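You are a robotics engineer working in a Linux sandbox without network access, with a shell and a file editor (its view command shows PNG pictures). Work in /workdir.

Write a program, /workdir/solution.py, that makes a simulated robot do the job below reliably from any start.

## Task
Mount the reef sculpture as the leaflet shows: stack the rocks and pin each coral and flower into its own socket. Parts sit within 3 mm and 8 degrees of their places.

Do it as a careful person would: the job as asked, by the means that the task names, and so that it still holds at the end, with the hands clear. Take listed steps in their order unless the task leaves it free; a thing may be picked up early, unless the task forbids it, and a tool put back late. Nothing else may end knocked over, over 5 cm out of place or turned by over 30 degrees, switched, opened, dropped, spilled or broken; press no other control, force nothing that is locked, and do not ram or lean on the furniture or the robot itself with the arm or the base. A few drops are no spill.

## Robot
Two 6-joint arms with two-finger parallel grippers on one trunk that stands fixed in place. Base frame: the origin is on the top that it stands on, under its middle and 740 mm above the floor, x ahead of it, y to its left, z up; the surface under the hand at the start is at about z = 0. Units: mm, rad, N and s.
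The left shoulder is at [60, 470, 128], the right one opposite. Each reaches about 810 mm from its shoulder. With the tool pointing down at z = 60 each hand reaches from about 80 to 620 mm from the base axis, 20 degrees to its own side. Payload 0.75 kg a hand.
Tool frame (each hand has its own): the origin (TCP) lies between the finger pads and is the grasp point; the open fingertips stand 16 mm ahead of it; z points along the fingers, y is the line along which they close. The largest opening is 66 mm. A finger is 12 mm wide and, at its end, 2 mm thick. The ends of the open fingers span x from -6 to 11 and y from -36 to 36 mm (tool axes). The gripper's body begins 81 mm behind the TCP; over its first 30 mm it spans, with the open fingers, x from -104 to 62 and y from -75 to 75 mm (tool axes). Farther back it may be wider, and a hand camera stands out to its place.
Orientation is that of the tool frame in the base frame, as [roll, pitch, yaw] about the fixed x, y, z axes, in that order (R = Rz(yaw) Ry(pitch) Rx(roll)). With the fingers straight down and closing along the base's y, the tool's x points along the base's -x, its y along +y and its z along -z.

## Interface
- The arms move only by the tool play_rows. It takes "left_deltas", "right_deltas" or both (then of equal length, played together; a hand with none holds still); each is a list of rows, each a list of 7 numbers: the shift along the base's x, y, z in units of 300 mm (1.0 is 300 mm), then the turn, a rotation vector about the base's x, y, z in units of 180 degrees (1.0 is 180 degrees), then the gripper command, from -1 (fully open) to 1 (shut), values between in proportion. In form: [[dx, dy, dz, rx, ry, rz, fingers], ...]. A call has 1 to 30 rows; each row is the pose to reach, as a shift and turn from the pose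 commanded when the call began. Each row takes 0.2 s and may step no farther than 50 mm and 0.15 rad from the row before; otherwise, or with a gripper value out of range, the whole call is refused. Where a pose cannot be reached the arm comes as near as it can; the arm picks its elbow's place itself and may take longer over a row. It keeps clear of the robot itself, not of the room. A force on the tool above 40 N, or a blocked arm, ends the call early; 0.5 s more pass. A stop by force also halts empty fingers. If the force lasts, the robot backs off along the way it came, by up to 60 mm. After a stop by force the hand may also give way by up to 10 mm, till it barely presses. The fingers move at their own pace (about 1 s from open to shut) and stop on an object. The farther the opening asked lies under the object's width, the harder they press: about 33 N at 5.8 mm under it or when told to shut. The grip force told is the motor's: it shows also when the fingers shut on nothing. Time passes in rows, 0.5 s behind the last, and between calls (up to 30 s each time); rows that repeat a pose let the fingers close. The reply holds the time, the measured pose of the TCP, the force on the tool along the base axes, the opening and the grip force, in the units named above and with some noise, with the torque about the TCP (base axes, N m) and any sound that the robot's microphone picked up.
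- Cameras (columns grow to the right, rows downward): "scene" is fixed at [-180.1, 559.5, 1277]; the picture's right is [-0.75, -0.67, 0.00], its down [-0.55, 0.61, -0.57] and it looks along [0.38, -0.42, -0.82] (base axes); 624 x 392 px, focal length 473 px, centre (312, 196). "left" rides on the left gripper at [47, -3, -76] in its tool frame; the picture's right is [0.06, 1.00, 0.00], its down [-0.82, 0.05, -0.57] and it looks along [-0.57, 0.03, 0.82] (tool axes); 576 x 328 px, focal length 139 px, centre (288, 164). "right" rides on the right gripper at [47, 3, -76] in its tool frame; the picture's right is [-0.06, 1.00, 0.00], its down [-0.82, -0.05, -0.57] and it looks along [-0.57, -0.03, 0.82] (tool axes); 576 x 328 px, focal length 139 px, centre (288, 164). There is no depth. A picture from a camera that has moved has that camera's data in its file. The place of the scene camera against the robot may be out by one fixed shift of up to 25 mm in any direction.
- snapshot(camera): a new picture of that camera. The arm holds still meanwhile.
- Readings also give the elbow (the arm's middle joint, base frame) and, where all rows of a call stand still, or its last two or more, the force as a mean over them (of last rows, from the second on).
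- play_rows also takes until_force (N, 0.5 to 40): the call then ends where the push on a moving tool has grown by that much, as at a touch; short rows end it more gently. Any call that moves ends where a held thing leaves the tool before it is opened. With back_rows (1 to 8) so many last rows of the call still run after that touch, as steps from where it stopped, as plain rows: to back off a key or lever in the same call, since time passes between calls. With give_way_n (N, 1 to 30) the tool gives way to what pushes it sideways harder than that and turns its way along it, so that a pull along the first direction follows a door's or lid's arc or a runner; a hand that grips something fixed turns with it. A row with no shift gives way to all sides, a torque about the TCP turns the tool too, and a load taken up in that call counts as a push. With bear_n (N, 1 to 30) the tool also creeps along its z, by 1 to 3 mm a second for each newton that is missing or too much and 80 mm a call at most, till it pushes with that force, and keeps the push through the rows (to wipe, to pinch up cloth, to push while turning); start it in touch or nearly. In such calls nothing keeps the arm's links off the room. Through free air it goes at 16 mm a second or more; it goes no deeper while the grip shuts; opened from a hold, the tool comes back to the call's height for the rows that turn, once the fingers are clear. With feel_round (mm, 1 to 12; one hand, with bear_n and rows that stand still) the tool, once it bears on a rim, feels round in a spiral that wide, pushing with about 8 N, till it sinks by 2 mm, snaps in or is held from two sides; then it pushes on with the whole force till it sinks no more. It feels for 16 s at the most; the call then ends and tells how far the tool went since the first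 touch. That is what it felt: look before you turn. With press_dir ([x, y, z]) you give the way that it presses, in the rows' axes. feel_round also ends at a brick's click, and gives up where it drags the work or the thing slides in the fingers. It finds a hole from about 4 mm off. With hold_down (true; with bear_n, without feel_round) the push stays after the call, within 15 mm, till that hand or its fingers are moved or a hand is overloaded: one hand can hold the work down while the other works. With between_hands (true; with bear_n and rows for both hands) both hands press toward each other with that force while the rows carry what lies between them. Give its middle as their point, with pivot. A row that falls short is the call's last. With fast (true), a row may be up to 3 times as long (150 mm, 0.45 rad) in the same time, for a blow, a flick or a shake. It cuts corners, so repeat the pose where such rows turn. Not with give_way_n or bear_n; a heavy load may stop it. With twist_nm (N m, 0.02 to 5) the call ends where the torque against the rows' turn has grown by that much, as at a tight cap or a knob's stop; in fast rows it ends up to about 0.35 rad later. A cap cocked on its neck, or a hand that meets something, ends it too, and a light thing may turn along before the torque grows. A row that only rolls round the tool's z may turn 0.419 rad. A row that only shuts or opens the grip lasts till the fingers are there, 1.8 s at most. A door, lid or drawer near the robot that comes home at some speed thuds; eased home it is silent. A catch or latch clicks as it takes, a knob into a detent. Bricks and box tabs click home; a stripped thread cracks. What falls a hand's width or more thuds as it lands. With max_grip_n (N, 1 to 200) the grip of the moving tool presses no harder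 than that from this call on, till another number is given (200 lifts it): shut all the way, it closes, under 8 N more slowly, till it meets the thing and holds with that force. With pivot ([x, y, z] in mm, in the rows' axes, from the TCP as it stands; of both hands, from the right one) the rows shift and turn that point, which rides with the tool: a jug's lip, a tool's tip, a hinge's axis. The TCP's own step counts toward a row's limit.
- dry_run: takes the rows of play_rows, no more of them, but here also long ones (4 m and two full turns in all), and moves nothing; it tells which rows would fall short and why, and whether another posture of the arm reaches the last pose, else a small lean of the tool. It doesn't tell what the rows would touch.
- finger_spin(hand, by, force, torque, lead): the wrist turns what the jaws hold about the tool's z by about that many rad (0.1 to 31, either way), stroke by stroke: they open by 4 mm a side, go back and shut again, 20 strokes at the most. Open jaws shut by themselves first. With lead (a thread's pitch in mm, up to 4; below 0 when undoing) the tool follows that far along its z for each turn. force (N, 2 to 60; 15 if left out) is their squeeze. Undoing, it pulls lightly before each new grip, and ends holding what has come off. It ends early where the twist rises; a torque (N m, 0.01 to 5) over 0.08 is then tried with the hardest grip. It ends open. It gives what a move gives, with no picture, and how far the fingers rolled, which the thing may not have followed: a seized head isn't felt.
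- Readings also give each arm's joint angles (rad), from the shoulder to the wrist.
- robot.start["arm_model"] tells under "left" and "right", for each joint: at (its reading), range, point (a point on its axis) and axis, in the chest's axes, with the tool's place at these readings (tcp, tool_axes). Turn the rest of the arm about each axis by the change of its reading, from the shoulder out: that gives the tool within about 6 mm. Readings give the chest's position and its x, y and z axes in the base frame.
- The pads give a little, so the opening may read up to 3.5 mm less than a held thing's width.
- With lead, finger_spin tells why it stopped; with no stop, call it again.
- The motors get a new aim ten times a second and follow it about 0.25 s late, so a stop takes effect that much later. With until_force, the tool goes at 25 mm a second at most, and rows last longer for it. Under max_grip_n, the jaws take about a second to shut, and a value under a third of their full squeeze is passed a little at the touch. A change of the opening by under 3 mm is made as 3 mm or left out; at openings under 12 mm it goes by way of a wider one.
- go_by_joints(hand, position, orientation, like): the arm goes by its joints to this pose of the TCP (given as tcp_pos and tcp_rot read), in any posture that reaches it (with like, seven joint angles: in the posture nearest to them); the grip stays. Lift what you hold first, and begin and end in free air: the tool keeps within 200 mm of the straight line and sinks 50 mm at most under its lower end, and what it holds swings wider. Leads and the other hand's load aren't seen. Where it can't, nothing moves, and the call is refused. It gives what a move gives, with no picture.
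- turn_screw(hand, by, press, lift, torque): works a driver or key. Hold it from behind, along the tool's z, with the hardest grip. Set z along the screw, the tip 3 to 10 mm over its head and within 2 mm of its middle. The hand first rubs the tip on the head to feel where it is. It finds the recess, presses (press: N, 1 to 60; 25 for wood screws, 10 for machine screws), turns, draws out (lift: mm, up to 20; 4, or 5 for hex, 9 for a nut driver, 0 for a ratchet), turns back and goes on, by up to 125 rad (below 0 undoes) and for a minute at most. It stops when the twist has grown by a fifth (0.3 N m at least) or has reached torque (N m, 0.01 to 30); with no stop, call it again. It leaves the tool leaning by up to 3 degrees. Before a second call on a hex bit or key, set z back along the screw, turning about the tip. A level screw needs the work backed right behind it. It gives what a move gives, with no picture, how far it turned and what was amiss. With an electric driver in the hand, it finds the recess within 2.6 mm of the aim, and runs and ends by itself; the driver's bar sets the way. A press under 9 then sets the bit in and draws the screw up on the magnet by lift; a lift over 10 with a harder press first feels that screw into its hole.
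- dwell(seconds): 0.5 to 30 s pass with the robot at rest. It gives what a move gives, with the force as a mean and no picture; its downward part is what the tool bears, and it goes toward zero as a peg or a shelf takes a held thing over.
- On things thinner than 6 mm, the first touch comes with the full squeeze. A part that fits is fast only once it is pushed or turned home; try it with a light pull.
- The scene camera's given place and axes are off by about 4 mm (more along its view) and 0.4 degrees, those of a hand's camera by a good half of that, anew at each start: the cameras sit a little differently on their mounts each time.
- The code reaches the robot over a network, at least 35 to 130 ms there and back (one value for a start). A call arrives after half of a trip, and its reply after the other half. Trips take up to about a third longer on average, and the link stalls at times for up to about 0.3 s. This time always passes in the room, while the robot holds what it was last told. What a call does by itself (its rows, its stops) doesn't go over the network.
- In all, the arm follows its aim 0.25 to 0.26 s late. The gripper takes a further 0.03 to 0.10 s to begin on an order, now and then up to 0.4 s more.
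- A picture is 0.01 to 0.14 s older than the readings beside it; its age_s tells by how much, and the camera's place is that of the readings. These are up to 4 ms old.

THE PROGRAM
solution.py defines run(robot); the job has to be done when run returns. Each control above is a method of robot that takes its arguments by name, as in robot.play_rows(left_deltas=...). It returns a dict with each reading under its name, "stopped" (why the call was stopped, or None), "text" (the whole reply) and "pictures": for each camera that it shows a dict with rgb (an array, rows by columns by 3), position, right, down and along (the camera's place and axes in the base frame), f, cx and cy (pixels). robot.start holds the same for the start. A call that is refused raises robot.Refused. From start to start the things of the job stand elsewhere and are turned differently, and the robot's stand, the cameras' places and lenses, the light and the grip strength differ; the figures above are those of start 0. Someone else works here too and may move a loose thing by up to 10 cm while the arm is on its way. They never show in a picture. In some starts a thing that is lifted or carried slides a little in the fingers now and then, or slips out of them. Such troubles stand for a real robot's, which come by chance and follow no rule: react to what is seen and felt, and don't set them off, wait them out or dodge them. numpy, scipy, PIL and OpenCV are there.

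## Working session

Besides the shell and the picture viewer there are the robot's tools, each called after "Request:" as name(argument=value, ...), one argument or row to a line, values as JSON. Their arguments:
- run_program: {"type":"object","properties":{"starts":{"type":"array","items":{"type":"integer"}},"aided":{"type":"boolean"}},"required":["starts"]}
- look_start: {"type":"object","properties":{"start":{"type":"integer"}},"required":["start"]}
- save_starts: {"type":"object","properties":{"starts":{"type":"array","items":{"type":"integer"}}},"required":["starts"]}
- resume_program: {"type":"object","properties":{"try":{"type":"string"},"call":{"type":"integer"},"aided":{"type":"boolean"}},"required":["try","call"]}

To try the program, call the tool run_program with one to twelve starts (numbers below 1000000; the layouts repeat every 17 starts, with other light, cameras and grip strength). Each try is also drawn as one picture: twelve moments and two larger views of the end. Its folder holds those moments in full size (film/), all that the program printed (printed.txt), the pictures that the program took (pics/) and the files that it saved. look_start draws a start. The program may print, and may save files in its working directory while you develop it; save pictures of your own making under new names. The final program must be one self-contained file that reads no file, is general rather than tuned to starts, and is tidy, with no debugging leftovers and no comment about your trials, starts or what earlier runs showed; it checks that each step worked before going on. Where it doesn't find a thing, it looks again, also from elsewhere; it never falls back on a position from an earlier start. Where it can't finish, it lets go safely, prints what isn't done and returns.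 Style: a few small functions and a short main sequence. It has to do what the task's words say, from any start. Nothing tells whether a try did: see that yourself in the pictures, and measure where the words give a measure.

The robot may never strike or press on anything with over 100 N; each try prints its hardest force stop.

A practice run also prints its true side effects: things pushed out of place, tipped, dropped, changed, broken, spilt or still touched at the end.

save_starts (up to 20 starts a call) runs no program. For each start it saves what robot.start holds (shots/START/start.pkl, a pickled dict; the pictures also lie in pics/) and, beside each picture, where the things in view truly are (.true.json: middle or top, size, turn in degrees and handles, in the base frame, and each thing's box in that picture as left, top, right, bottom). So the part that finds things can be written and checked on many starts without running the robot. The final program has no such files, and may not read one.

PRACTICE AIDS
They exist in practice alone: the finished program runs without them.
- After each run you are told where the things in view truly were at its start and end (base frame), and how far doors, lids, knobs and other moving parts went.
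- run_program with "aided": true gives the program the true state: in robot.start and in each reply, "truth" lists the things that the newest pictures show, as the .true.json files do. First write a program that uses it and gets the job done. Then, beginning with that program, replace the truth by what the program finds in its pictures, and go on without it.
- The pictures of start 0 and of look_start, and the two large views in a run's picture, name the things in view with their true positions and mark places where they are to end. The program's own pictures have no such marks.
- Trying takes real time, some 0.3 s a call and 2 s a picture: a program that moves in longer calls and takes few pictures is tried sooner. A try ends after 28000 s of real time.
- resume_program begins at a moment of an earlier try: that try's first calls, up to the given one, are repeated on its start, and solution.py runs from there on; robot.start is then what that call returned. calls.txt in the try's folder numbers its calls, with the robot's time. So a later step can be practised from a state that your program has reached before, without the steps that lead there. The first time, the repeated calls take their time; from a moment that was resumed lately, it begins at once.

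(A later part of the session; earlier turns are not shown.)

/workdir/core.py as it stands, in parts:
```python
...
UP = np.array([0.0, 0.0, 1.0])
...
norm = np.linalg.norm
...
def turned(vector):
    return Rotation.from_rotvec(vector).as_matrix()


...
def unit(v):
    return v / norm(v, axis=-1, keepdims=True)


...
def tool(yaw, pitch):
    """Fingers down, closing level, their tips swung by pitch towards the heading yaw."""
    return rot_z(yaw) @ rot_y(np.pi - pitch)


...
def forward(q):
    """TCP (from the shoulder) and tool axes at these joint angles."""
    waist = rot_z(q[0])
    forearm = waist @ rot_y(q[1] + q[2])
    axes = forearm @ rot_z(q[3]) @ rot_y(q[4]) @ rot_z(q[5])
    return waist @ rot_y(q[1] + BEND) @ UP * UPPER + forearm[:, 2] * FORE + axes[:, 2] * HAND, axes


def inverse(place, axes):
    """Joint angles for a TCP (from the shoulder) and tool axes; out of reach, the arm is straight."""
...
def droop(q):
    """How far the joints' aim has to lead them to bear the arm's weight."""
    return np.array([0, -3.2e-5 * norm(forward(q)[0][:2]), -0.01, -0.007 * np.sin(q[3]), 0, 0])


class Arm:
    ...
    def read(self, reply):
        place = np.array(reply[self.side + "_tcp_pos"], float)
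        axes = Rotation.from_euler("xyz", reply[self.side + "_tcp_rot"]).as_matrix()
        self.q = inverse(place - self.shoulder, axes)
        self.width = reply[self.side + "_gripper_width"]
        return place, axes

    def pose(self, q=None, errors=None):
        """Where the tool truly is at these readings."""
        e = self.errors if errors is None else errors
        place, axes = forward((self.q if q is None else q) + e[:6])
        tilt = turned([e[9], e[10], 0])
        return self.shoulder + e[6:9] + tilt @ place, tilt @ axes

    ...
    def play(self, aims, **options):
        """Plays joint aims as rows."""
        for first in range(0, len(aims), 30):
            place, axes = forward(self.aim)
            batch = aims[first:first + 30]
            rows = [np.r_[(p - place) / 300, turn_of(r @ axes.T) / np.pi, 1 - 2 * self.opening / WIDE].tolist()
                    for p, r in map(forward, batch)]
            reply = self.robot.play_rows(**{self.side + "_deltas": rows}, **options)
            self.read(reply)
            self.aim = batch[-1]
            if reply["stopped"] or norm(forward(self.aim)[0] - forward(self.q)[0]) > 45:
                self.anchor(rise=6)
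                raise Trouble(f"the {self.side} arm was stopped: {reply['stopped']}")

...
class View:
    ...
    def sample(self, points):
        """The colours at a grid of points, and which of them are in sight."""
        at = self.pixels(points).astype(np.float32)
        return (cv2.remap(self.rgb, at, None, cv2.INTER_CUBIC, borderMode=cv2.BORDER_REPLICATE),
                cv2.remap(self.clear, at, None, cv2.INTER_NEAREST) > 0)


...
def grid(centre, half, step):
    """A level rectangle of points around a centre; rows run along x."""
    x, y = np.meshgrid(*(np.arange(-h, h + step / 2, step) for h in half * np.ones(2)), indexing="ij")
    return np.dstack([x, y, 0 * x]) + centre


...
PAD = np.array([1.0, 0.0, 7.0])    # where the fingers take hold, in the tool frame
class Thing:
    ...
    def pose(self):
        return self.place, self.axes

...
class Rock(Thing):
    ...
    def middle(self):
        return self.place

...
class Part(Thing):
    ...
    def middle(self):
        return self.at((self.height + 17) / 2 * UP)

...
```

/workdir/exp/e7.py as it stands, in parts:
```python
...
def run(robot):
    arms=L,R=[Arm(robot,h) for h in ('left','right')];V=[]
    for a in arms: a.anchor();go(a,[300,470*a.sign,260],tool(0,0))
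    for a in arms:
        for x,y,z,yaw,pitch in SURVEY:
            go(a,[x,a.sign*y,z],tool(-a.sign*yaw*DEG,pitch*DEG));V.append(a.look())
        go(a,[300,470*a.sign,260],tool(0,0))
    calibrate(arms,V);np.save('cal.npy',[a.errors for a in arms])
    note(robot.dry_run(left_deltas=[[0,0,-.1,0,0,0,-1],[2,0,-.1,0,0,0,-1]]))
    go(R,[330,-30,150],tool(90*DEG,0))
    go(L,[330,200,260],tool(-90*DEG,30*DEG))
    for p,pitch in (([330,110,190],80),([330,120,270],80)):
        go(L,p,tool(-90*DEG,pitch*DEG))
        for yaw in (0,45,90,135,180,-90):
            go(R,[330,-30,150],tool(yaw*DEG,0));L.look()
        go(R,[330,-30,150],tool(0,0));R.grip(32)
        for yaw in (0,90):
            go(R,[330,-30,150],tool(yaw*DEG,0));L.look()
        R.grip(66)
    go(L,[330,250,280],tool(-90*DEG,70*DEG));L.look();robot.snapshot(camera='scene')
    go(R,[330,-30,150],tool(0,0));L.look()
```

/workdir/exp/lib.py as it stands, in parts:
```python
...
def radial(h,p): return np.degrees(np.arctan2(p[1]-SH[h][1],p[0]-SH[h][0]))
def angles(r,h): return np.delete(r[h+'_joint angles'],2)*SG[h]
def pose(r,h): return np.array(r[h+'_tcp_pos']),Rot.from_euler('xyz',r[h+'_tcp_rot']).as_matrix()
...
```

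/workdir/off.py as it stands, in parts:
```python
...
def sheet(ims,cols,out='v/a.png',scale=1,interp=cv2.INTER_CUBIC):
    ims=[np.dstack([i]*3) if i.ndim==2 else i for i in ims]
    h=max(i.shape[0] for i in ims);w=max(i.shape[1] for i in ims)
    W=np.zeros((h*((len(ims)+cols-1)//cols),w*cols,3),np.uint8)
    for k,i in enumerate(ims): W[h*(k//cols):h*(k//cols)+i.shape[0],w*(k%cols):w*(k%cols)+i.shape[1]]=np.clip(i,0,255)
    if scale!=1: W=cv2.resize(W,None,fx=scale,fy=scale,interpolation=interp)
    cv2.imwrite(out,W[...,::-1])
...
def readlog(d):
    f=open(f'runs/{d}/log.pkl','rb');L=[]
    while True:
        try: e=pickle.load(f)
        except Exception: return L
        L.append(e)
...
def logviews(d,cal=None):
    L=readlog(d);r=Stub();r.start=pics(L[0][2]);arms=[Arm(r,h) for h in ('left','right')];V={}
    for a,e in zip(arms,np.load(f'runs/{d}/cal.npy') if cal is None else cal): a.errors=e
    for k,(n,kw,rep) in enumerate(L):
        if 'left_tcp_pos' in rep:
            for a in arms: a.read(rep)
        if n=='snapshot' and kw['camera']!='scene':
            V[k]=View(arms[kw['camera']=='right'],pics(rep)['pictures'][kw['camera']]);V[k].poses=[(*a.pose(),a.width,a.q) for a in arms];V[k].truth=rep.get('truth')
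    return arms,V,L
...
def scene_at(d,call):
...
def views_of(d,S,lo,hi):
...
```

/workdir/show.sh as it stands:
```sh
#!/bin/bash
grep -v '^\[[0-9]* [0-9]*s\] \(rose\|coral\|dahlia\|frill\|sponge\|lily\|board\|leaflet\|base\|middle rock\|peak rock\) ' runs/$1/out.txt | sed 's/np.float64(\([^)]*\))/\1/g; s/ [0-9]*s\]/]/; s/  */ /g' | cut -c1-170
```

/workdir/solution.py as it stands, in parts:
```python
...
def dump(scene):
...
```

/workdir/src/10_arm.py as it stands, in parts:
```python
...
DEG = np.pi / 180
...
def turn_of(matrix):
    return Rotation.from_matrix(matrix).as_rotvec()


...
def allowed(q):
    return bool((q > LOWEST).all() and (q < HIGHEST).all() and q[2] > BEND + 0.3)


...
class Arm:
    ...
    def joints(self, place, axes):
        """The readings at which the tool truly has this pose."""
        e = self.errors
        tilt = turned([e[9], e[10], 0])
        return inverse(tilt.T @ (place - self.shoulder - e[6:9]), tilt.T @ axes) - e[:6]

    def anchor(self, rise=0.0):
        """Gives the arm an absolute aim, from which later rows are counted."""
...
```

```bash
cd /workdir && head -24 runs/011_start7/out.txt | tail -19; ./show.sh 011_start7 | grep -v ' fit \| seat [0-9]\| ring \| hold \[\|at grip\| over \|seat plan [0-9]'
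```

```text
[100 112s] middle rock [0.29] [441.3 250.8  53. ] [-0.  -0.1  6.3]
[100 112s] peak rock [0.3] [241.8 184.8  56.9] [0. 0. 0.]
[100 112s] lily [206.9 373.7  -8.2] 0 0 0.0
[100 112s]    dropped
[100 112s] lily [201.4 554.6  37.8] 180 117 0.26
[100 112s]    dropped
[100 112s] lily [ 394.6 -527.4   -0.7] 0 73 0.53
[100 112s] sponge [ 591.  -424.3   -0.4] 0 -49 0.63
[100 112s] coral [ 394.5 -415.6    6.6] 0 -73 0.64
[100 112s] dahlia [304.1 442.   37.8] 180 121 0.65
[100 112s] coral [321.4 260.9   6.8] 0 78 0.65
[100 112s] dahlia [ 492.9 -559.1    2.7] 58 84 0.66
[100 112s] coral [291.5 450.3   2.1] 66 149 0.67
[100 112s] sponge [167.  300.8   0.3] 0 41 0.7
[100 112s] sponge [ 104.7 -337.3    0.2] 0 29 0.73
[100 112s] frill [ 319.  -539.6   -0.1] 0 -68 0.73
[100 112s] rose [ 204.  -560.2    3. ] 58 100 0.75
[100 112s] dahlia [ 393.9 -339.9    6.7] 0 -30 0.76
[100 112s] frill [241.2 259.5   7.1] 0 -174 0.78
[100] dropped
[100] dropped
[100] ===== middle rock base [ 0. 0. 32.8]
[107] examined middle rock True [441.5 250.9 52.8] 0 118
[107] grip middle rock left score 9.68 pick 7.45 hold 20.0
[136] in 1.91 1.38 [1.1 0.7 1.4]
[146] seated middle rock True [0.1 0.5 0.2] [-0. -0.2 -0.7]
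[146] ===== peak rock middle rock [ 0. 0. 37.]
[152] examined peak rock True [241.9 184.8 56.8] 0 0
[152] grip peak rock left score 9.76 pick 7.82 hold 20.0
[183] in 0.83 3.21 [ 1.2 -0.9 3.2]
[196] in 0.52 5.25 [ 1.4 -1.1 5.2]
[209] in 1.94 3.85 [ 1.6 -2.4 3.8]
[218] in -0.36 1.4 [-1.1 -1.7 1.4]
[228] seated peak rock True [ 0.7 -0.3 0.1] [-0. 0. -0.7]
[228] ===== frill base [ 85.6 -34.3 -13. ]
[235] frill [(0.77, 0), (0.72, 90), (0.71, 64), (0.7, 64)]
[235] examined frill True [ 469.5 -413.7 5.9] 0 38
[235] grip frill right score 8.45 pick 6.92 hold 36.0
[264] in -1.32 2.77 [0.8 0.4 2.8]
[269] seated frill True [ 0.4 -1.1 1.2]
[269] ===== rose base [ 85.6 34.3 -13. ]
[275] rose [(0.83, 0), (0.78, 180), (0.73, 58), (0.72, 58)]
[275] examined rose True [ 469.9 -338.5 5.5] 0 89
[275] grip rose right score 7.32 pick 7.23 hold 12.0
[310] in -1.2 4.71 [0.3 0.3 4.7]
[322] in 0.19 -1.3 [ 1.2 -0.3 -1.3]
[327] seated rose True [ 0.2 -0.4 -3.3]
[327] ===== coral base [ 52.9 -90. -13. ]
[333] coral [(0.62, 0), (0.56, 66), (0.56, 66), (0.56, 180)]
[333] examined coral True [ 394.7 -415.4 6. ] 0 -100
[333] grip coral right score 8.88 pick 6.92 hold 36.0
[364] in 3.39 99 [0.3 0.9 9.4]
[377] in -1.06 -1.64 [ 0.9 1.5 -1.6]
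[382] seated coral True [ 0.5 0.2 -3. ]
[382] ===== sponge base [ 52.9 90. -13. ]
[389] sponge [(0.72, 0)]
[389] examined sponge True [167.2 300.4 0. ] 0 -15
[389] grip sponge left score 8.93 pick 7.14 hold 36.0
[424] in 1.5 -0.5 [-0.7 -1.3 -0.5]
[429] seated sponge True [-0.4 0.6 0.9]
[429] ===== dahlia base [ 0. -111. -13.]
[436] dahlia [(0.75, 0), (0.63, 90), (0.63, 58), (0.62, 90)]
[436] examined dahlia True [ 494.5 -534.1 -0.9] 0 -69
[436] grip dahlia right score 9.06 pick 7.76 hold 21.0
[463] in 0.62 -0.79 [ 2.3 0.5 -0.8]
[468] seated dahlia True [ 0.4 0.6 -2.1]
[468] ===== dahlia base [ 0. 111. -13.]
[468] examined dahlia False [304.1 442. 37.8] 180 121
[468] TROUBLE the dahlia is not where it was
[568] dropped
[568] ===== dahlia base [ 0. 111. -13.]
[575] dahlia [(0.74, 180), (0.71, 58), (0.71, 58), (0.71, 58)]
[575] coral [(0.64, 66), (0.64, 66), (0.64, 66), (0.61, 90)]
[575] examined dahlia True [304.1 443.8 37.3] 180 -16
[575] grip dahlia left score 2.71 pick 1.5 hold 140.0
[588] seat plan -inf None
[588] lay 6.01 [189.3 56.2 2.5]
[599] ===== dahlia base [ 0. 111. -13.]
[605] dahlia [(0.65, 58), (0.64, 180), (0.64, 58), (0.64, 90)]
[605] examined dahlia True [180.5 23.4 3.2] 58 107
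[605] grip dahlia right score 7.63 pick 7.32 hold 70.0
[622] seat plan -inf None
[622] lay 7.36 [170.7 23.8 2.5]
[629] ===== dahlia base [ 0. 111. -13.]
[635] dahlia [(0.73, 90), (0.69, 90), (0.69, 58), (0.69, 58)]
[635] examined dahlia True [208.6 53.9 16.4] 90 -160
[635] grip dahlia left score 7.49 pick 7.28 hold 90.0
[657] seat plan -inf None
[657] lay 7.22 [125.7 92. 2.5]
[668] ===== dahlia base [ 0. 111. -13.]
[674] dahlia [(0.7, 58), (0.7, 58), (0.69, 180), (0.67, 58)]
[674] examined dahlia True [118.8 98.1 2. ] 58 -42
[674] grip dahlia left score 9.15 pick 7.35 hold 30.0
[710] in -0.91 -0.97 [-0.4 -0.6 -1. ]
[715] seated dahlia True [0.3 0.1 0. ]
[715] ===== sponge base [-52.9 -90. -13. ]
[722] sponge [(0.73, 0)]
[722] examined sponge True [ 590.5 -424.6 -0.6] 0 -4
[722] grip sponge right score 9.1 pick 7.57 hold 30.0
[748] in 0.41 -0.1 [ 2.1 -0. -0.1]
[753] seated sponge True [-0.5 -0.5 0.2]
[753] ===== frill base [-52.9 90. -13. ]
[760] frill [(0.81, 0), (0.75, 64), (0.75, 64), (0.74, 64)]
[760] examined frill True [241.3 259.6 6.6] 0 174
[760] grip frill left score 9.02 pick 7.21 hold 30.0
[799] in -0.36 1.33 [-0.6 -0. 1.3]
[804] seated frill True [-0.2 0.8 1.7]
[804] ===== rose base [-85.6 -34.3 -13. ]
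[811] rose [(0.82, 0), (0.78, 180), (0.73, 58), (0.72, 58)]
[811] examined rose True [ 244.2 -339.9 5.3] 0 -8
[811] grip rose right score 8.45 pick 6.89 hold 21.0
[841] in -0.81 0.69 [1.4 1.2 0.7]
[846] seated rose True [-0.1 0.4 -2.1]
[846] ===== coral base [-85.6 34.3 -13. ]
[853] coral [(0.6, 66), (0.6, 66), (0.59, 66), (0.55, 90)]
[853] examined coral True [291.4 450.6 1.4] 66 149
[853] grip coral left score 7.91 pick 6.91 hold 50.0
[892] in 5.05 99 [-0.1 -1.5 11. ]
[905] in 2.01 0.2 [ 0.6 -0.2 0.2]
[910] seated coral True [0.9 1.2 8.3]
[916] seated coral True [ 4.6 -0.6 3.1]
[916] TROUBLE the coral does not sit right
[1015] dropped
[1015] dropped
[1015] dropped
[1015] dropped
[1015] ===== coral base [-85.6 34.3 -13. ]
[1022] coral [(0.62, 0), (0.57, 180), (0.56, 90), (0.55, 90)]
[1022] examined coral True [321.5 260.6 6.6] 0 60
[1022] grip coral left score 6.68 pick 6.93 hold 36.0
[1045] TROUBLE the place of the coral is not where it was
[1111] TROUBLE the left arm was stopped: None
[1162] lay 4.55 [130. 97.4 2.5]
[1173] ===== coral middle rock [ 43.8 -35.8 -13. ]
[1179] coral [(0.59, 0), (0.54, 180), (0.54, 90), (0.53, 66)]
[1179] coral [(0.59, 0), (0.54, 180), (0.54, 90), (0.54, 66)]
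[1179] examined coral True [263. -6.8 28.1] 0 -113
[1179] grip coral left score 8.73 pick 7.06 hold 30.0
[1206] in -3.81 2.36 [ 0.1 -1.7 2.4]
[1211] seated coral True [ 0.5 -0.4 -0.2]
[1211] ===== dahlia middle rock [ 43.8 35.8 -13. ]
[1218] dahlia [(0.81, 0), (0.78, 58), (0.78, 58), (0.78, 58)]
[1218] examined dahlia True [ 394.3 -339.7 6.6] 0 59
[1218] grip dahlia right score 8.57 pick 7.82 hold 21.0
[1249] in -0.03 0.17 [ 0.8 -0.1 0.2]
[1254] seated dahlia True [ 0.5 0.3 -1.7]
[1254] ===== rose middle rock [ 0. -64.1 -13. ]
[1260] rose [(0.8, 0), (0.7, 58), (0.69, 90), (0.68, 58)]
[1260] examined rose True [ 201.1 -535.8 -1.9] 0 134
[1260] grip rose right score 9.26 pick 7.15 hold 30.0
[1290] in 0.15 -0.24 [ 2.3 2.9 -0.2]
[1295] seated rose True [ 0.6 -0. -2.8]
[1295] ===== sponge middle rock [ 0. 64.1 -13. ]
[1301] sponge [(0.69, 0)]
[1301] examined sponge True [ 105.2 -335.8 -0.3] 0 4
[1301] grip sponge right score 8.99 pick 7.16 hold 30.0
[1312] TROUBLE the right arm was stopped: None
[1314] open ['coral', 'frill', 'rose', 'sponge', 'lily']
```

```bash
cd /workdir && export OMP_NUM_THREADS=1 OPENBLAS_NUM_THREADS=1 && cat >> off.py <<'E'
def crop(v,p,half=30,n=200):
    along=unit(p-v.eye);ac=unit(np.cross(along,UP));dn=np.cross(along,ac)
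    t=np.linspace(-half,half,n);P=p+t[None,:,None]*ac+t[:,None,None]*dn
    return v.sample(P)[0]
E
cat > t4.py <<'E'
from off import *
d='011_start7';S=scene_at(d,228);V=views_of(d,S,228,1314)
ims=[]
for hi,p in [(235,[469.5,-413.7,32]),(275,[470,-338.5,30]),(333,[394.7,-415.4,32]),(389,[167,300,30]),(436,[494.5,-534,22]),(575,[304,444,16]),(605,[173,45,12]),(635,[187,46,12]),(853,[272,462,10]),(916,[263,-6,55])]:
    ks=[k for k in V if k<=hi][-3:]
    ims+=[crop(V[k],np.array(p,float),36,260) for k in ks]
sheet([255*(i/255.)**0.75 for i in ims],6)
E
python3 t4.py
```

```text
(no output)
```

View /workdir/v/a.png

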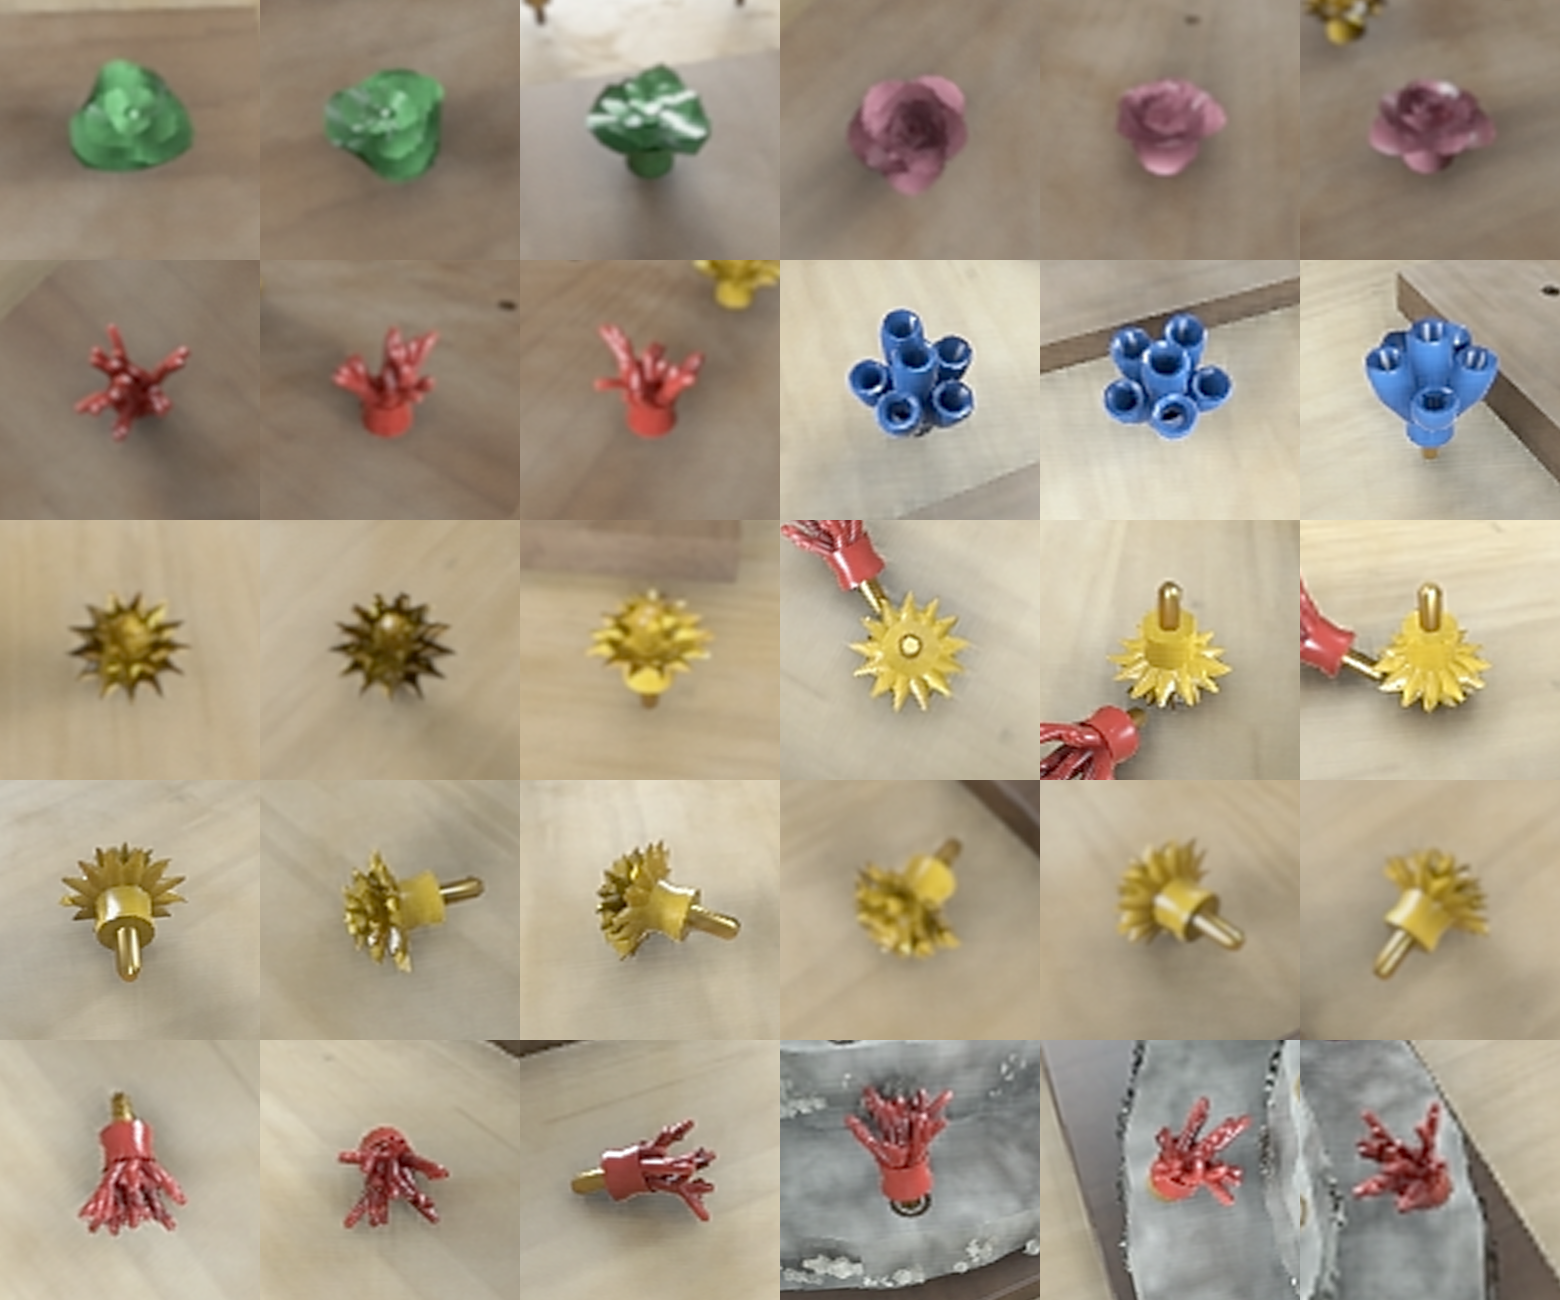

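```bash
cd /workdir && export OMP_NUM_THREADS=1 OPENBLAS_NUM_THREADS=1 && cat > t4.py <<'E'
from off import *
ims=[]
d='011_start7';S=scene_at(d,228);V=views_of(d,S,0,1314)
p=np.array([394.6,-527.4,26]);vs=sorted([v for v in V.values() if v.sample(grid(p,8,4))[1].all()],key=lambda v:norm(v.eye-p))
ims+=[crop(v,p,36,260) for v in vs[:24:4]]
held=[k for k in V if V[k].width<40 and k>228];print(held)
for k in held:
    if k in (254,258,263,289,291,295,347,349,353,358,364,403,405,410,588,622,688,690,694,868,870,875,881,886,892,900,905,906):
        v=V[k];ims.append(crop(v,v.tool[0]+v.tool[1]@PAD-14*UP,36,260));cv2.putText(ims[-1],str(k),(5,20),0,0.7,(255,255,0),2)
d='011_start4';S=scene_at(d,228);V=views_of(d,S,0,380)
p=[q for q in S.parts if q.name=='lily'][0].middle();vs=sorted([v for v in V.values() if v.sample(grid(p,8,4))[1].all()],key=lambda v:norm(v.eye-p))
ims=[crop(v,p,36,260) for v in vs[:6]]+ims
sheet([255*(i/255.)**0.75 for i in ims],6)
E
python3 t4.py
```

```text
[245, 247, 253, 260, 265, 293, 295, 299, 306, 311, 319, 323, 350, 352, 355, 362, 365, 373, 378, 408, 410, 416, 420, 425, 449, 451, 454, 459, 464, 588, 622, 657, 690, 692, 699, 706, 711, 732, 734, 737, 744, 749, 780, 782, 788, 795, 800, 828, 830, 832, 837, 842, 874, 876, 883, 890, 893, 901, 906, 1042, 1044, 1045, 1099, 1106, 1189, 1191, 1198, 1202, 1207, 1231, 1233, 1238, 1245, 1250, 1273, 1275, 1279, 1286, 1291]
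```

View /workdir/v/a.png

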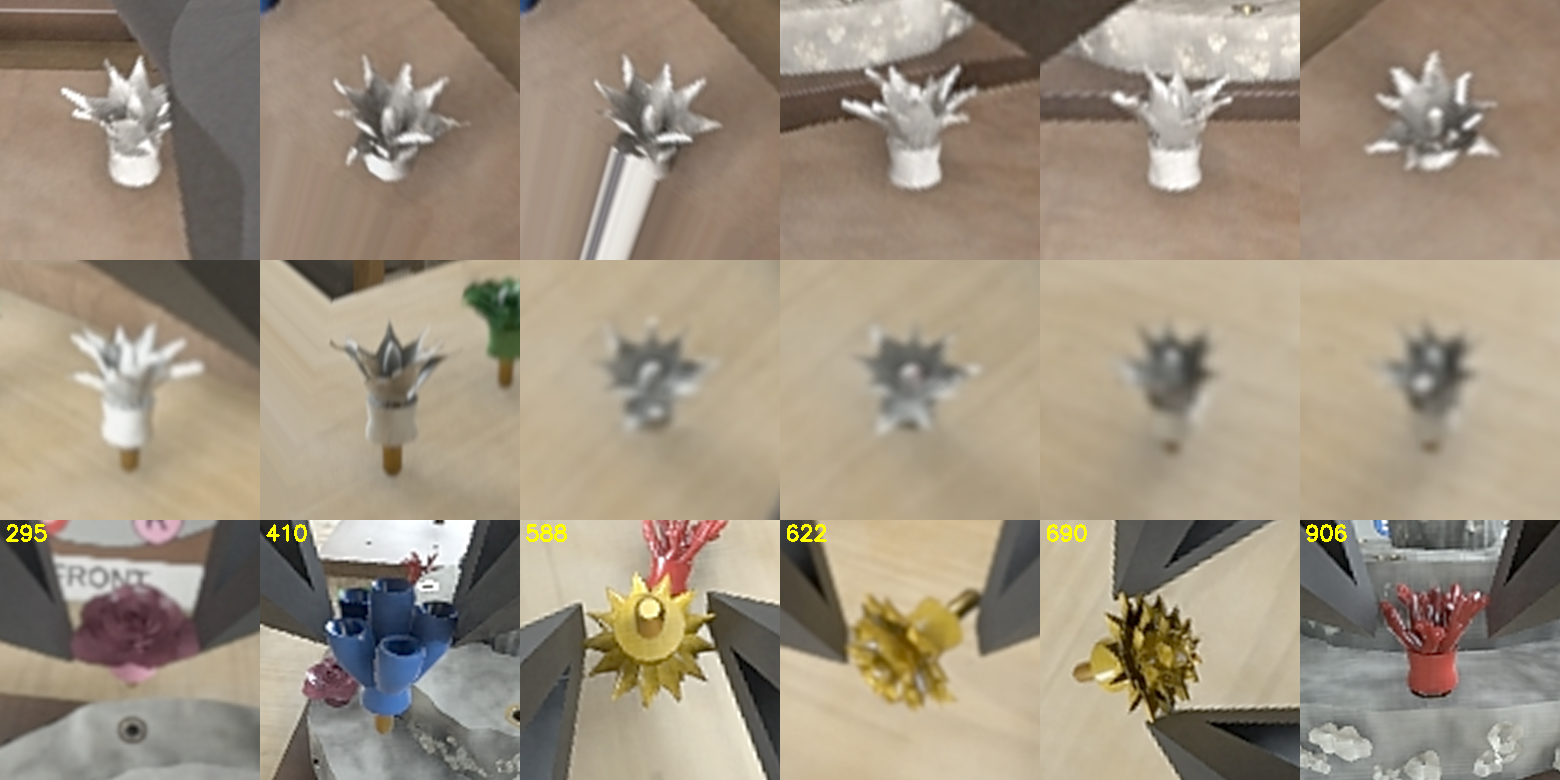

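```bash
cd /workdir && export OMP_NUM_THREADS=1 OPENBLAS_NUM_THREADS=1 && cat > t4.py <<'E'
from off import *
d='011_start7';S=scene_at(d,228);V=views_of(d,S,0,1314)
ims=[]
for k in (874,876,883,890,893,901,906,910,1044,1045,1189,1202):
    v=V[k];ims.append(cv2.resize(v.rgb[30:210,188:388],None,fx=2,fy=2,interpolation=cv2.INTER_CUBIC));cv2.putText(ims[-1],str(k),(5,20),0,0.7,(255,255,0),2)
sheet([255*(i/255.)**0.75 for i in ims],4)
L=readlog(d)
a=S.arms[0]
for k in range(901,910):
    if L[k][0]=='play_rows':
        r=L[k][2];a.read(r);print(k,a.pose()[0],a.width,r['left_ft_force'],len(L[k][1]['left_deltas']))
for k,s in ((1110,'left'),(1311,'right')):
    for j in (k-1,k,k+1):
        print(j,L[j][0],[L[j][2].get(s+x) for x in('_tcp_pos','_tcp_rot','_joint angles')],L[j][2].get('text','')[:150] if 'time:' not in L[j][2].get('text','')[:6] else '')
    print(np.array(L[k][1].get(s+'_deltas'))[[0,-1]]*[300,300,300,180,180,180,1],len(L[k][1].get(s+'_deltas')));print(L[k][2]['text'][-400:])
E
python3 t4.py; ./show.sh 011_start7 | sed -n '/^\[853/,/^\[916/p'
```

```text
902 [256.94  -2.93  82.28] 31.4 [0.3, -0.8, 1.5] 6
903 [257.06  -3.45  81.89] 31.4 [-2.5, 6.5, 3.7] 4
904 [256.41  -3.52  77.98] 31.4 [0.0, 0.1, 2.1] 6
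905 [257.02  -3.42  74.08] 31.4 [-1.8, 6.8, 2.1] 4
907 [255.49  -4.35  91.17] 31.4 [0.6, -6.0, -1.6] 2
908 [255.1   -4.75  92.02] 40.6 [-0.1, -3.3, -1.1] 2
909 [255.31  -1.17 144.56] 40.6 [0.7, 0.5, -2.9] 10
1109 play_rows [[244.9, -18.3, 109.1], [3.082, 0.65, -3.126], [1.443, 0.588, 0.0, 1.241, -0.668, 1.358, 1.639]] 
1110 play_rows [[247.6, -17.5, 108.8], [3.084, 0.644, -3.121], [1.436, 0.588, 0.0, 1.239, -0.663, 1.354, 1.635]] 
1111 go_by_joints [[248.3, -15.8, 109.0], [3.073, 0.639, -3.121], [1.433, 0.59, 0.0, 1.234, -0.656, 1.368, 1.63]] 
[[ 1.04 -1.85 12.87 -0.96 -0.72 -0.65  1.  ]
 [ 1.86  2.56 -6.37  0.87  0.7   0.16  1.  ]] 7
, 3.095]
right_ft_force: [0.0, 0.5, 0.2]
right_wrist_torque: [0.0, 0.01, -0.07]
right_gripper_width: 65.5
right_grip_force: 0.0
right_joint angles: [-0.005, -0.382, 0.0, 1.859, 0.017, 1.667, 0.044]
right_elbow: [3.0, -469.8, 429.0]
left joints allow a turn about the tool's z of: [4.538, -1.396]
chest position: [0.0, 0.1, 127.9]
chest axes: [[1.0, 0.0, 0.0002], [0.0, 1.0, 0.0], [-0.0002, 0.0, 1.0]]
1310 play_rows [[106.5, -335.4, 75.9], [3.112, 0.548, -0.243], [0.658, -0.356, 0.0, 2.587, 0.415, 1.319, -2.438]] 
1311 play_rows [[104.8, -334.4, 78.9], [3.107, 0.564, -0.248], [0.658, -0.356, 0.0, 2.58, 0.422, 1.337, -2.433]] 
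1312 go_by_joints [[103.9, -335.7, 82.7], [3.103, 0.567, -0.243], [0.658, -0.367, 0.0, 2.573, 0.417, 1.361, -2.429]] 
[[ -2.82   0.37  14.05  -0.19   1.42   0.17  -0.39]
 [ -2.67  -1.27 -10.34  -0.05   0.46  -0.27  -0.39]] 9
_joint angles: [0.658, -0.356, 0.0, 2.58, 0.422, 1.337, -2.433]
right_elbow: [21.1, -500.0, 430.2]
right hand out of reach, approached as far as the arm can: row 6 (row 6: the arm would meet the robot's body; short by 4.0 mm and 0.0 rad)
right joints allow a turn about the tool's z of: [5.411, -0.524]
chest position: [0.0, 0.1, 127.9]
chest axes: [[1.0, 0.0, 0.0], [0.0, 1.0, 0.0], [0.0, 0.0, 1.0]]
[853] coral [(0.6, 66), (0.6, 66), (0.59, 66), (0.55, 90)]
[853] examined coral True [291.4 450.6 1.4] 66 149
[853] grip coral left score 7.91 pick 6.91 hold 50.0
[856] fit coral 0.68 [-0.2 0.1 -0.5] [-1. -0. 0.5]
[869] at grip [1.5 0.3 2.9]
[874] fit coral 0.65 [ 3.7 -0.1 -2.1] [ 0.1 -0.3 0. ]
[874] hold [ 0.4 -0.2 -4.2] [-0.1 -0.3 0.1] 31.4
[874] seat plan 5.88 (5.934119456780721, 0.0)
[876] fit coral 0.68 [-0.2 -0.7 -0.2] [-0.3 -0.3 -0. ]
[876] hold [-0.4 -0.6 -0.1] [ 0.2 -0.3 -0.3] 31.4
[876] seat 3 [ 1.8 -0.5 -0.8]
[876] ring [ 0.4 -0.3 -0.8]
[883] fit coral 0.7 [-0.3 -0.1 0.5] [-0.1 -0.1 0. ]
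[883] hold [-0.3 0. 0.5] [ 0.1 -0.1 -0.1] 31.4
[883] seat 2 [ 1. -0. -0.6]
[883] ring [ 0.5 -0.3 -0.6]
[889] over (0, 0) [ 0. -0.1 -2.2]
[892] in 5.05 99 [-0.1 -1.5 11. ]
[900] over (2.5, 0) [ 0.8 0.1 -1.2]
[905] in 2.01 0.2 [ 0.6 -0.2 0.2]
[910] fit coral 0.67 [0.9 1.2 8.3] [ 0.1 -0. 0. ]
[910] seated coral True [0.9 1.2 8.3]
[916] fit coral 0.59 [ 4.5 -0.6 3.1] [-0. -0.2 0. ]
```

View /workdir/v/a.png

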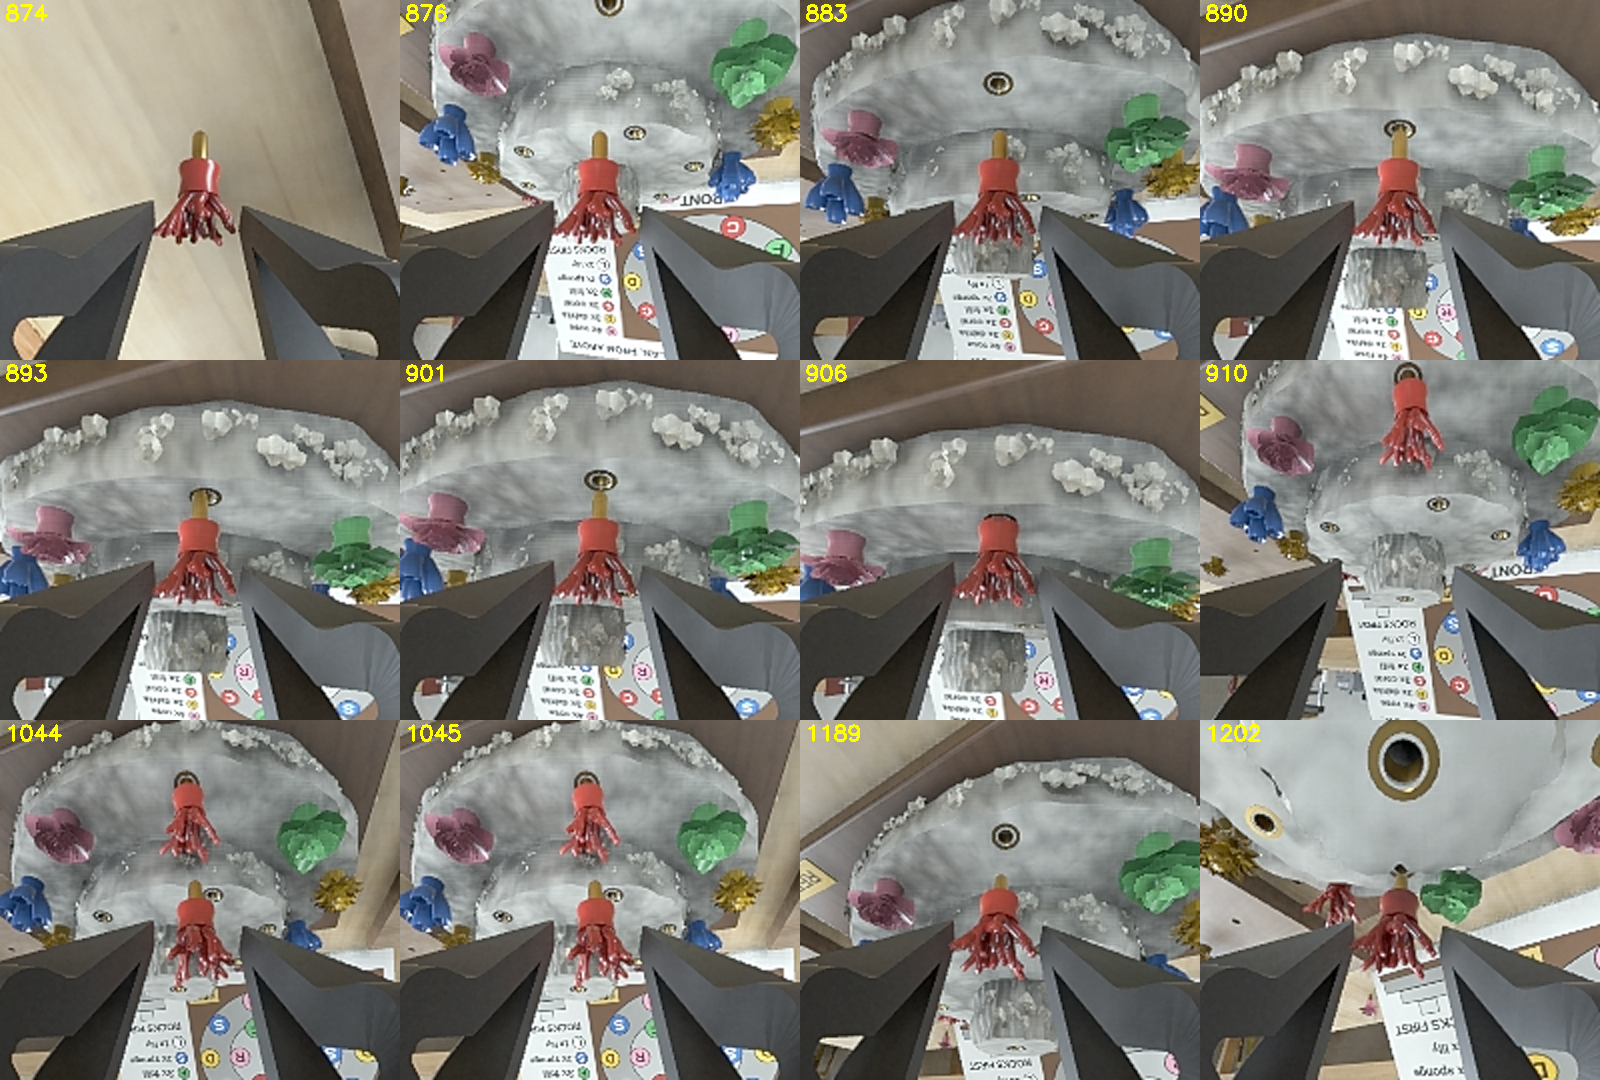

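```bash
cd /workdir && export OMP_NUM_THREADS=1 OPENBLAS_NUM_THREADS=1 && cat > drift.py <<'E'
from off import *
import re
d=sys.argv[1];L=readlog(d)
for side in ('left','right'):
    sh=np.array([60,470*(1 if side=='left' else -1),128.]);cmd=None;last=None
    for k,(n,kw,r) in enumerate(L):
        if n=='go_by_joints' and kw['hand']==side: cmd=np.array(kw['position']),Rotation.from_euler('xyz',kw['orientation']).as_matrix()
        if n=='play_rows' and side+'_deltas' in kw:
            row=np.array(kw[side+'_deltas'][-1]);cmd=cmd[0]+300*row[:3],turned(row[3:6]*np.pi)@cmd[1]
            q=inverse(np.array(r[side+'_tcp_pos'])-sh,Rotation.from_euler('xyz',r[side+'_tcp_rot']).as_matrix())
            e=forward(q+droop(q))[0]+sh-cmd[0]
            m=[l for l in r['text'].split('\n') if 'reach' in l or 'short' in l or 'stopp' in l]
            if m or k%60==0 or (last is not None and len(kw[side+'_deltas'])>12 and norm(e-last)>14): print(side,k,e.round(0),np.array(r[side+'_tcp_pos']).round(),m and m[0][30:190])
            if len(kw[side+'_deltas'])>12: last=e
E
python3 drift.py 011_start7 | cut -c1-230
```

```text
left 180 [-2. -1.  4.] [347. -44. 126.] []
left 399 [ 2. -1.  7.] [170. 307.  50.] ched as far as the arm can: row 1 (row 1: the arm would meet the robot's body; short by 3.0 mm and 0.017 rad)
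left 480 [-4. -7. 12.] [329. 440. 180.] []
left 600 [-5. -5.  5.] [182.  41.  82.] []
left 660 [-8. -6. 15.] [133.  77.  40.] []
left 864 [-2.  1. 18.] [263. 473.  29.] ched as far as the arm can: row 4 (row 4: the arm would meet the robot's body; short by 4.0 mm and 0.0 rad)
left 868 [ 1.  4. 22.] [265. 473.  27.] ched as far as the arm can: row 1 (row 1: the arm would meet the robot's body; short by 11.0 mm and 0.035 rad)
left 875 [ 1.  3. 28.] [248.  -4. 148.] []
left 900 [ 2.  7. 11.] [251.  -8.  88.] []
left 1114 [ 2. -2.  2.] [307. 468. 262.] []
left 1200 [-2. -3. -3.] [388. -78. 127.] []
right 240 [ 3. -3.  6.] [ 467. -420.   50.] []
right 300 [ -0.   1. -10.] [431.  -8.  90.] []
right 360 [ 4. -1. -3.] [ 402. -136.   92.] []
right 840 [4. 2. 8.] [262. -84.  73.] []
right 1302 [3. 1. 8.] [ 111. -334.   93.] ached as far as the arm can: row 10 (row 10: the arm would meet the robot's body; short by 5.0 mm and 0.0 rad)
right 1309 [ 8.  4. 18.] [ 108. -334.   76.] ached as far as the arm can: row 2 (row 2: the arm would meet the robot's body; short by 3.0 mm and 0.0 rad)
right 1310 [ 8.  5. 34.] [ 106. -335.   76.] ached as far as the arm can: row 2 (row 2: the arm would meet the robot's body; short by 4.0 mm and 0.0 rad)
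right 1311 [ 9.  7. 47.] [ 105. -334.   79.] ached as far as the arm can: row 6 (row 6: the arm would meet the robot's body; short by 4.0 mm and 0.0 rad)
```

```bash
cd /workdir && cat > exp/e8.py <<'E'
import pickle
def run(robot):
    rng=np.random.default_rng(1);arm=Arm(robot,"left");arm.anchor();out=[]
    while len(out)<700:
        if len(out)%4==0: p=np.array([rng.uniform(-60,200),rng.uniform(-100,250),rng.uniform(10,180)])
        else:
            a=rng.uniform(-2.6,1.2);p=arm.shoulder*[1,1,0]+np.r_[rng.uniform(90,280)*np.array([np.cos(a),np.sin(a)]),rng.choice([15,30,50,80,130,200])]
        ax=tool(rng.uniform(-np.pi,np.pi),rng.uniform(-60,65)*DEG);q=arm.joints(p,ax)
        if not allowed(q): continue
        far=arm.joints(p+unit((p-arm.shoulder)*[1,1,0] if len(out)%4 else np.array([1,0.5,0]))*110+60*UP,ax)
        if not allowed(far) or abs(far-q).max()>1.2: continue
        qs=list(np.linspace(arm.aim,far,11)[1:])+list(np.linspace(far,q,21)[1:])
        place,axes=forward(arm.aim)
        rows=[np.r_[(a-place)/300,turn_of(r@axes.T)/np.pi,-1 if len(out)%2 else 0].tolist() for a,r in map(forward,qs)]
        try: r=robot.dry_run(left_deltas=rows)
        except robot.Refused as e: out.append((qs,str(e),0));continue
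        out.append((qs,r["text"],rows[0][6]))
    pickle.dump(out,open("probe.pkl","wb"));print(out[0][1][:600],out[1][1][:600])
E
cat src/10_arm.py src/20_view.py exp/e8.py > solution.py
```

```text
(no output)
```

Request:
run_program(
  starts=[3],
  aided=true,
)

```text
start 3: the program ran to its end; ended at 97 s after 701 calls; force stops 0; side effects: none; picture: runs/012_start3/film.png
truly, at the start (base frame, mm): reef base middle [350.0, 60.0, 27.0], turned -90.0 degrees; middle rock middle [445.0, 350.0, 46.0], turned -84.0 degrees; peak rock middle [245.0, 285.0, 39.0], turned -90.0 degrees; pinned rose middle [70.0, -265.0, 17.0], turned 145.0 degrees; pinned tube sponge middle [245.0, 435.0, 32.0], turned 51.0 degrees; pinned dahlia middle [395.0, -240.0, 26.0], turned 114.0 degrees; pinned branch coral middle [372.0, 493.0, 20.0], turned -8.0 degrees; pinned lettuce coral middle [490.0, -373.0, 20.0], turned -129.0 degrees; pinned rose middle [529.0, -194.0, 17.0], turned 97.0 degrees; pinned tube sponge middle [395.0, -165.0, 32.0], turned 67.0 degrees; pinned dahlia middle [325.0, 285.0, 26.0], turned 4.0 degrees; pinned lettuce coral middle [245.0, 360.0, 27.0], turned 98.0 degrees; pinned branch coral middle [478.0, -443.0, 20.0], turned 107.0 degrees; pinned lettuce coral middle [320.0, -315.0, 27.0], turned 20.0 degrees; pinned rose middle [189.0, -247.0, 17.0], turned -55.0 degrees; pinned branch coral middle [302.0, 587.0, 20.0], turned -41.0 degrees
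truly, at the end (base frame, mm): reef base middle [350.0, 60.0, 27.0], turned -90.0 degrees; middle rock middle [445.0, 350.0, 46.0], turned -84.0 degrees; peak rock middle [245.0, 285.0, 39.0], turned -90.0 degrees; pinned rose middle [70.0, -265.0, 17.0], turned 145.0 degrees; pinned tube sponge middle [245.0, 435.0, 32.0], turned 51.0 degrees; pinned dahlia middle [395.0, -240.0, 26.0], turned 114.0 degrees; pinned branch coral middle [372.0, 493.0, 20.0], turned -8.0 degrees; pinned lettuce coral middle [490.0, -373.0, 20.0], turned -129.0 degrees; pinned rose middle [529.0, -194.0, 17.0], turned 97.0 degrees; pinned tube sponge middle [395.0, -165.0, 32.0], turned 67.0 degrees; pinned dahlia middle [325.0, 285.0, 26.0], turned 4.0 degrees; pinned lettuce coral middle [245.0, 360.0, 27.0], turned 98.0 degrees; pinned branch coral middle [478.0, -443.0, 20.0], turned 107.0 degrees; pinned lettuce coral middle [320.0, -315.0, 27.0], turned 20.0 degrees; pinned rose middle [189.0, -247.0, 17.0], turned -55.0 degrees; pinned branch coral middle [302.0, 587.0, 20.0], turned -41.0 degrees
left hand would fall short: row 10, 11, 12, 13, 14, 15, 16, 17, 18, 19, 20, 21, 22, 23, 24, 25, 26, 27, 28, 29, 30 (row 10: joint 6 at its end (1 is at the shoulder); short by 6.0 mm and 0.942 rad; another posture of the arm reaches the last pose) every row is in reach
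```

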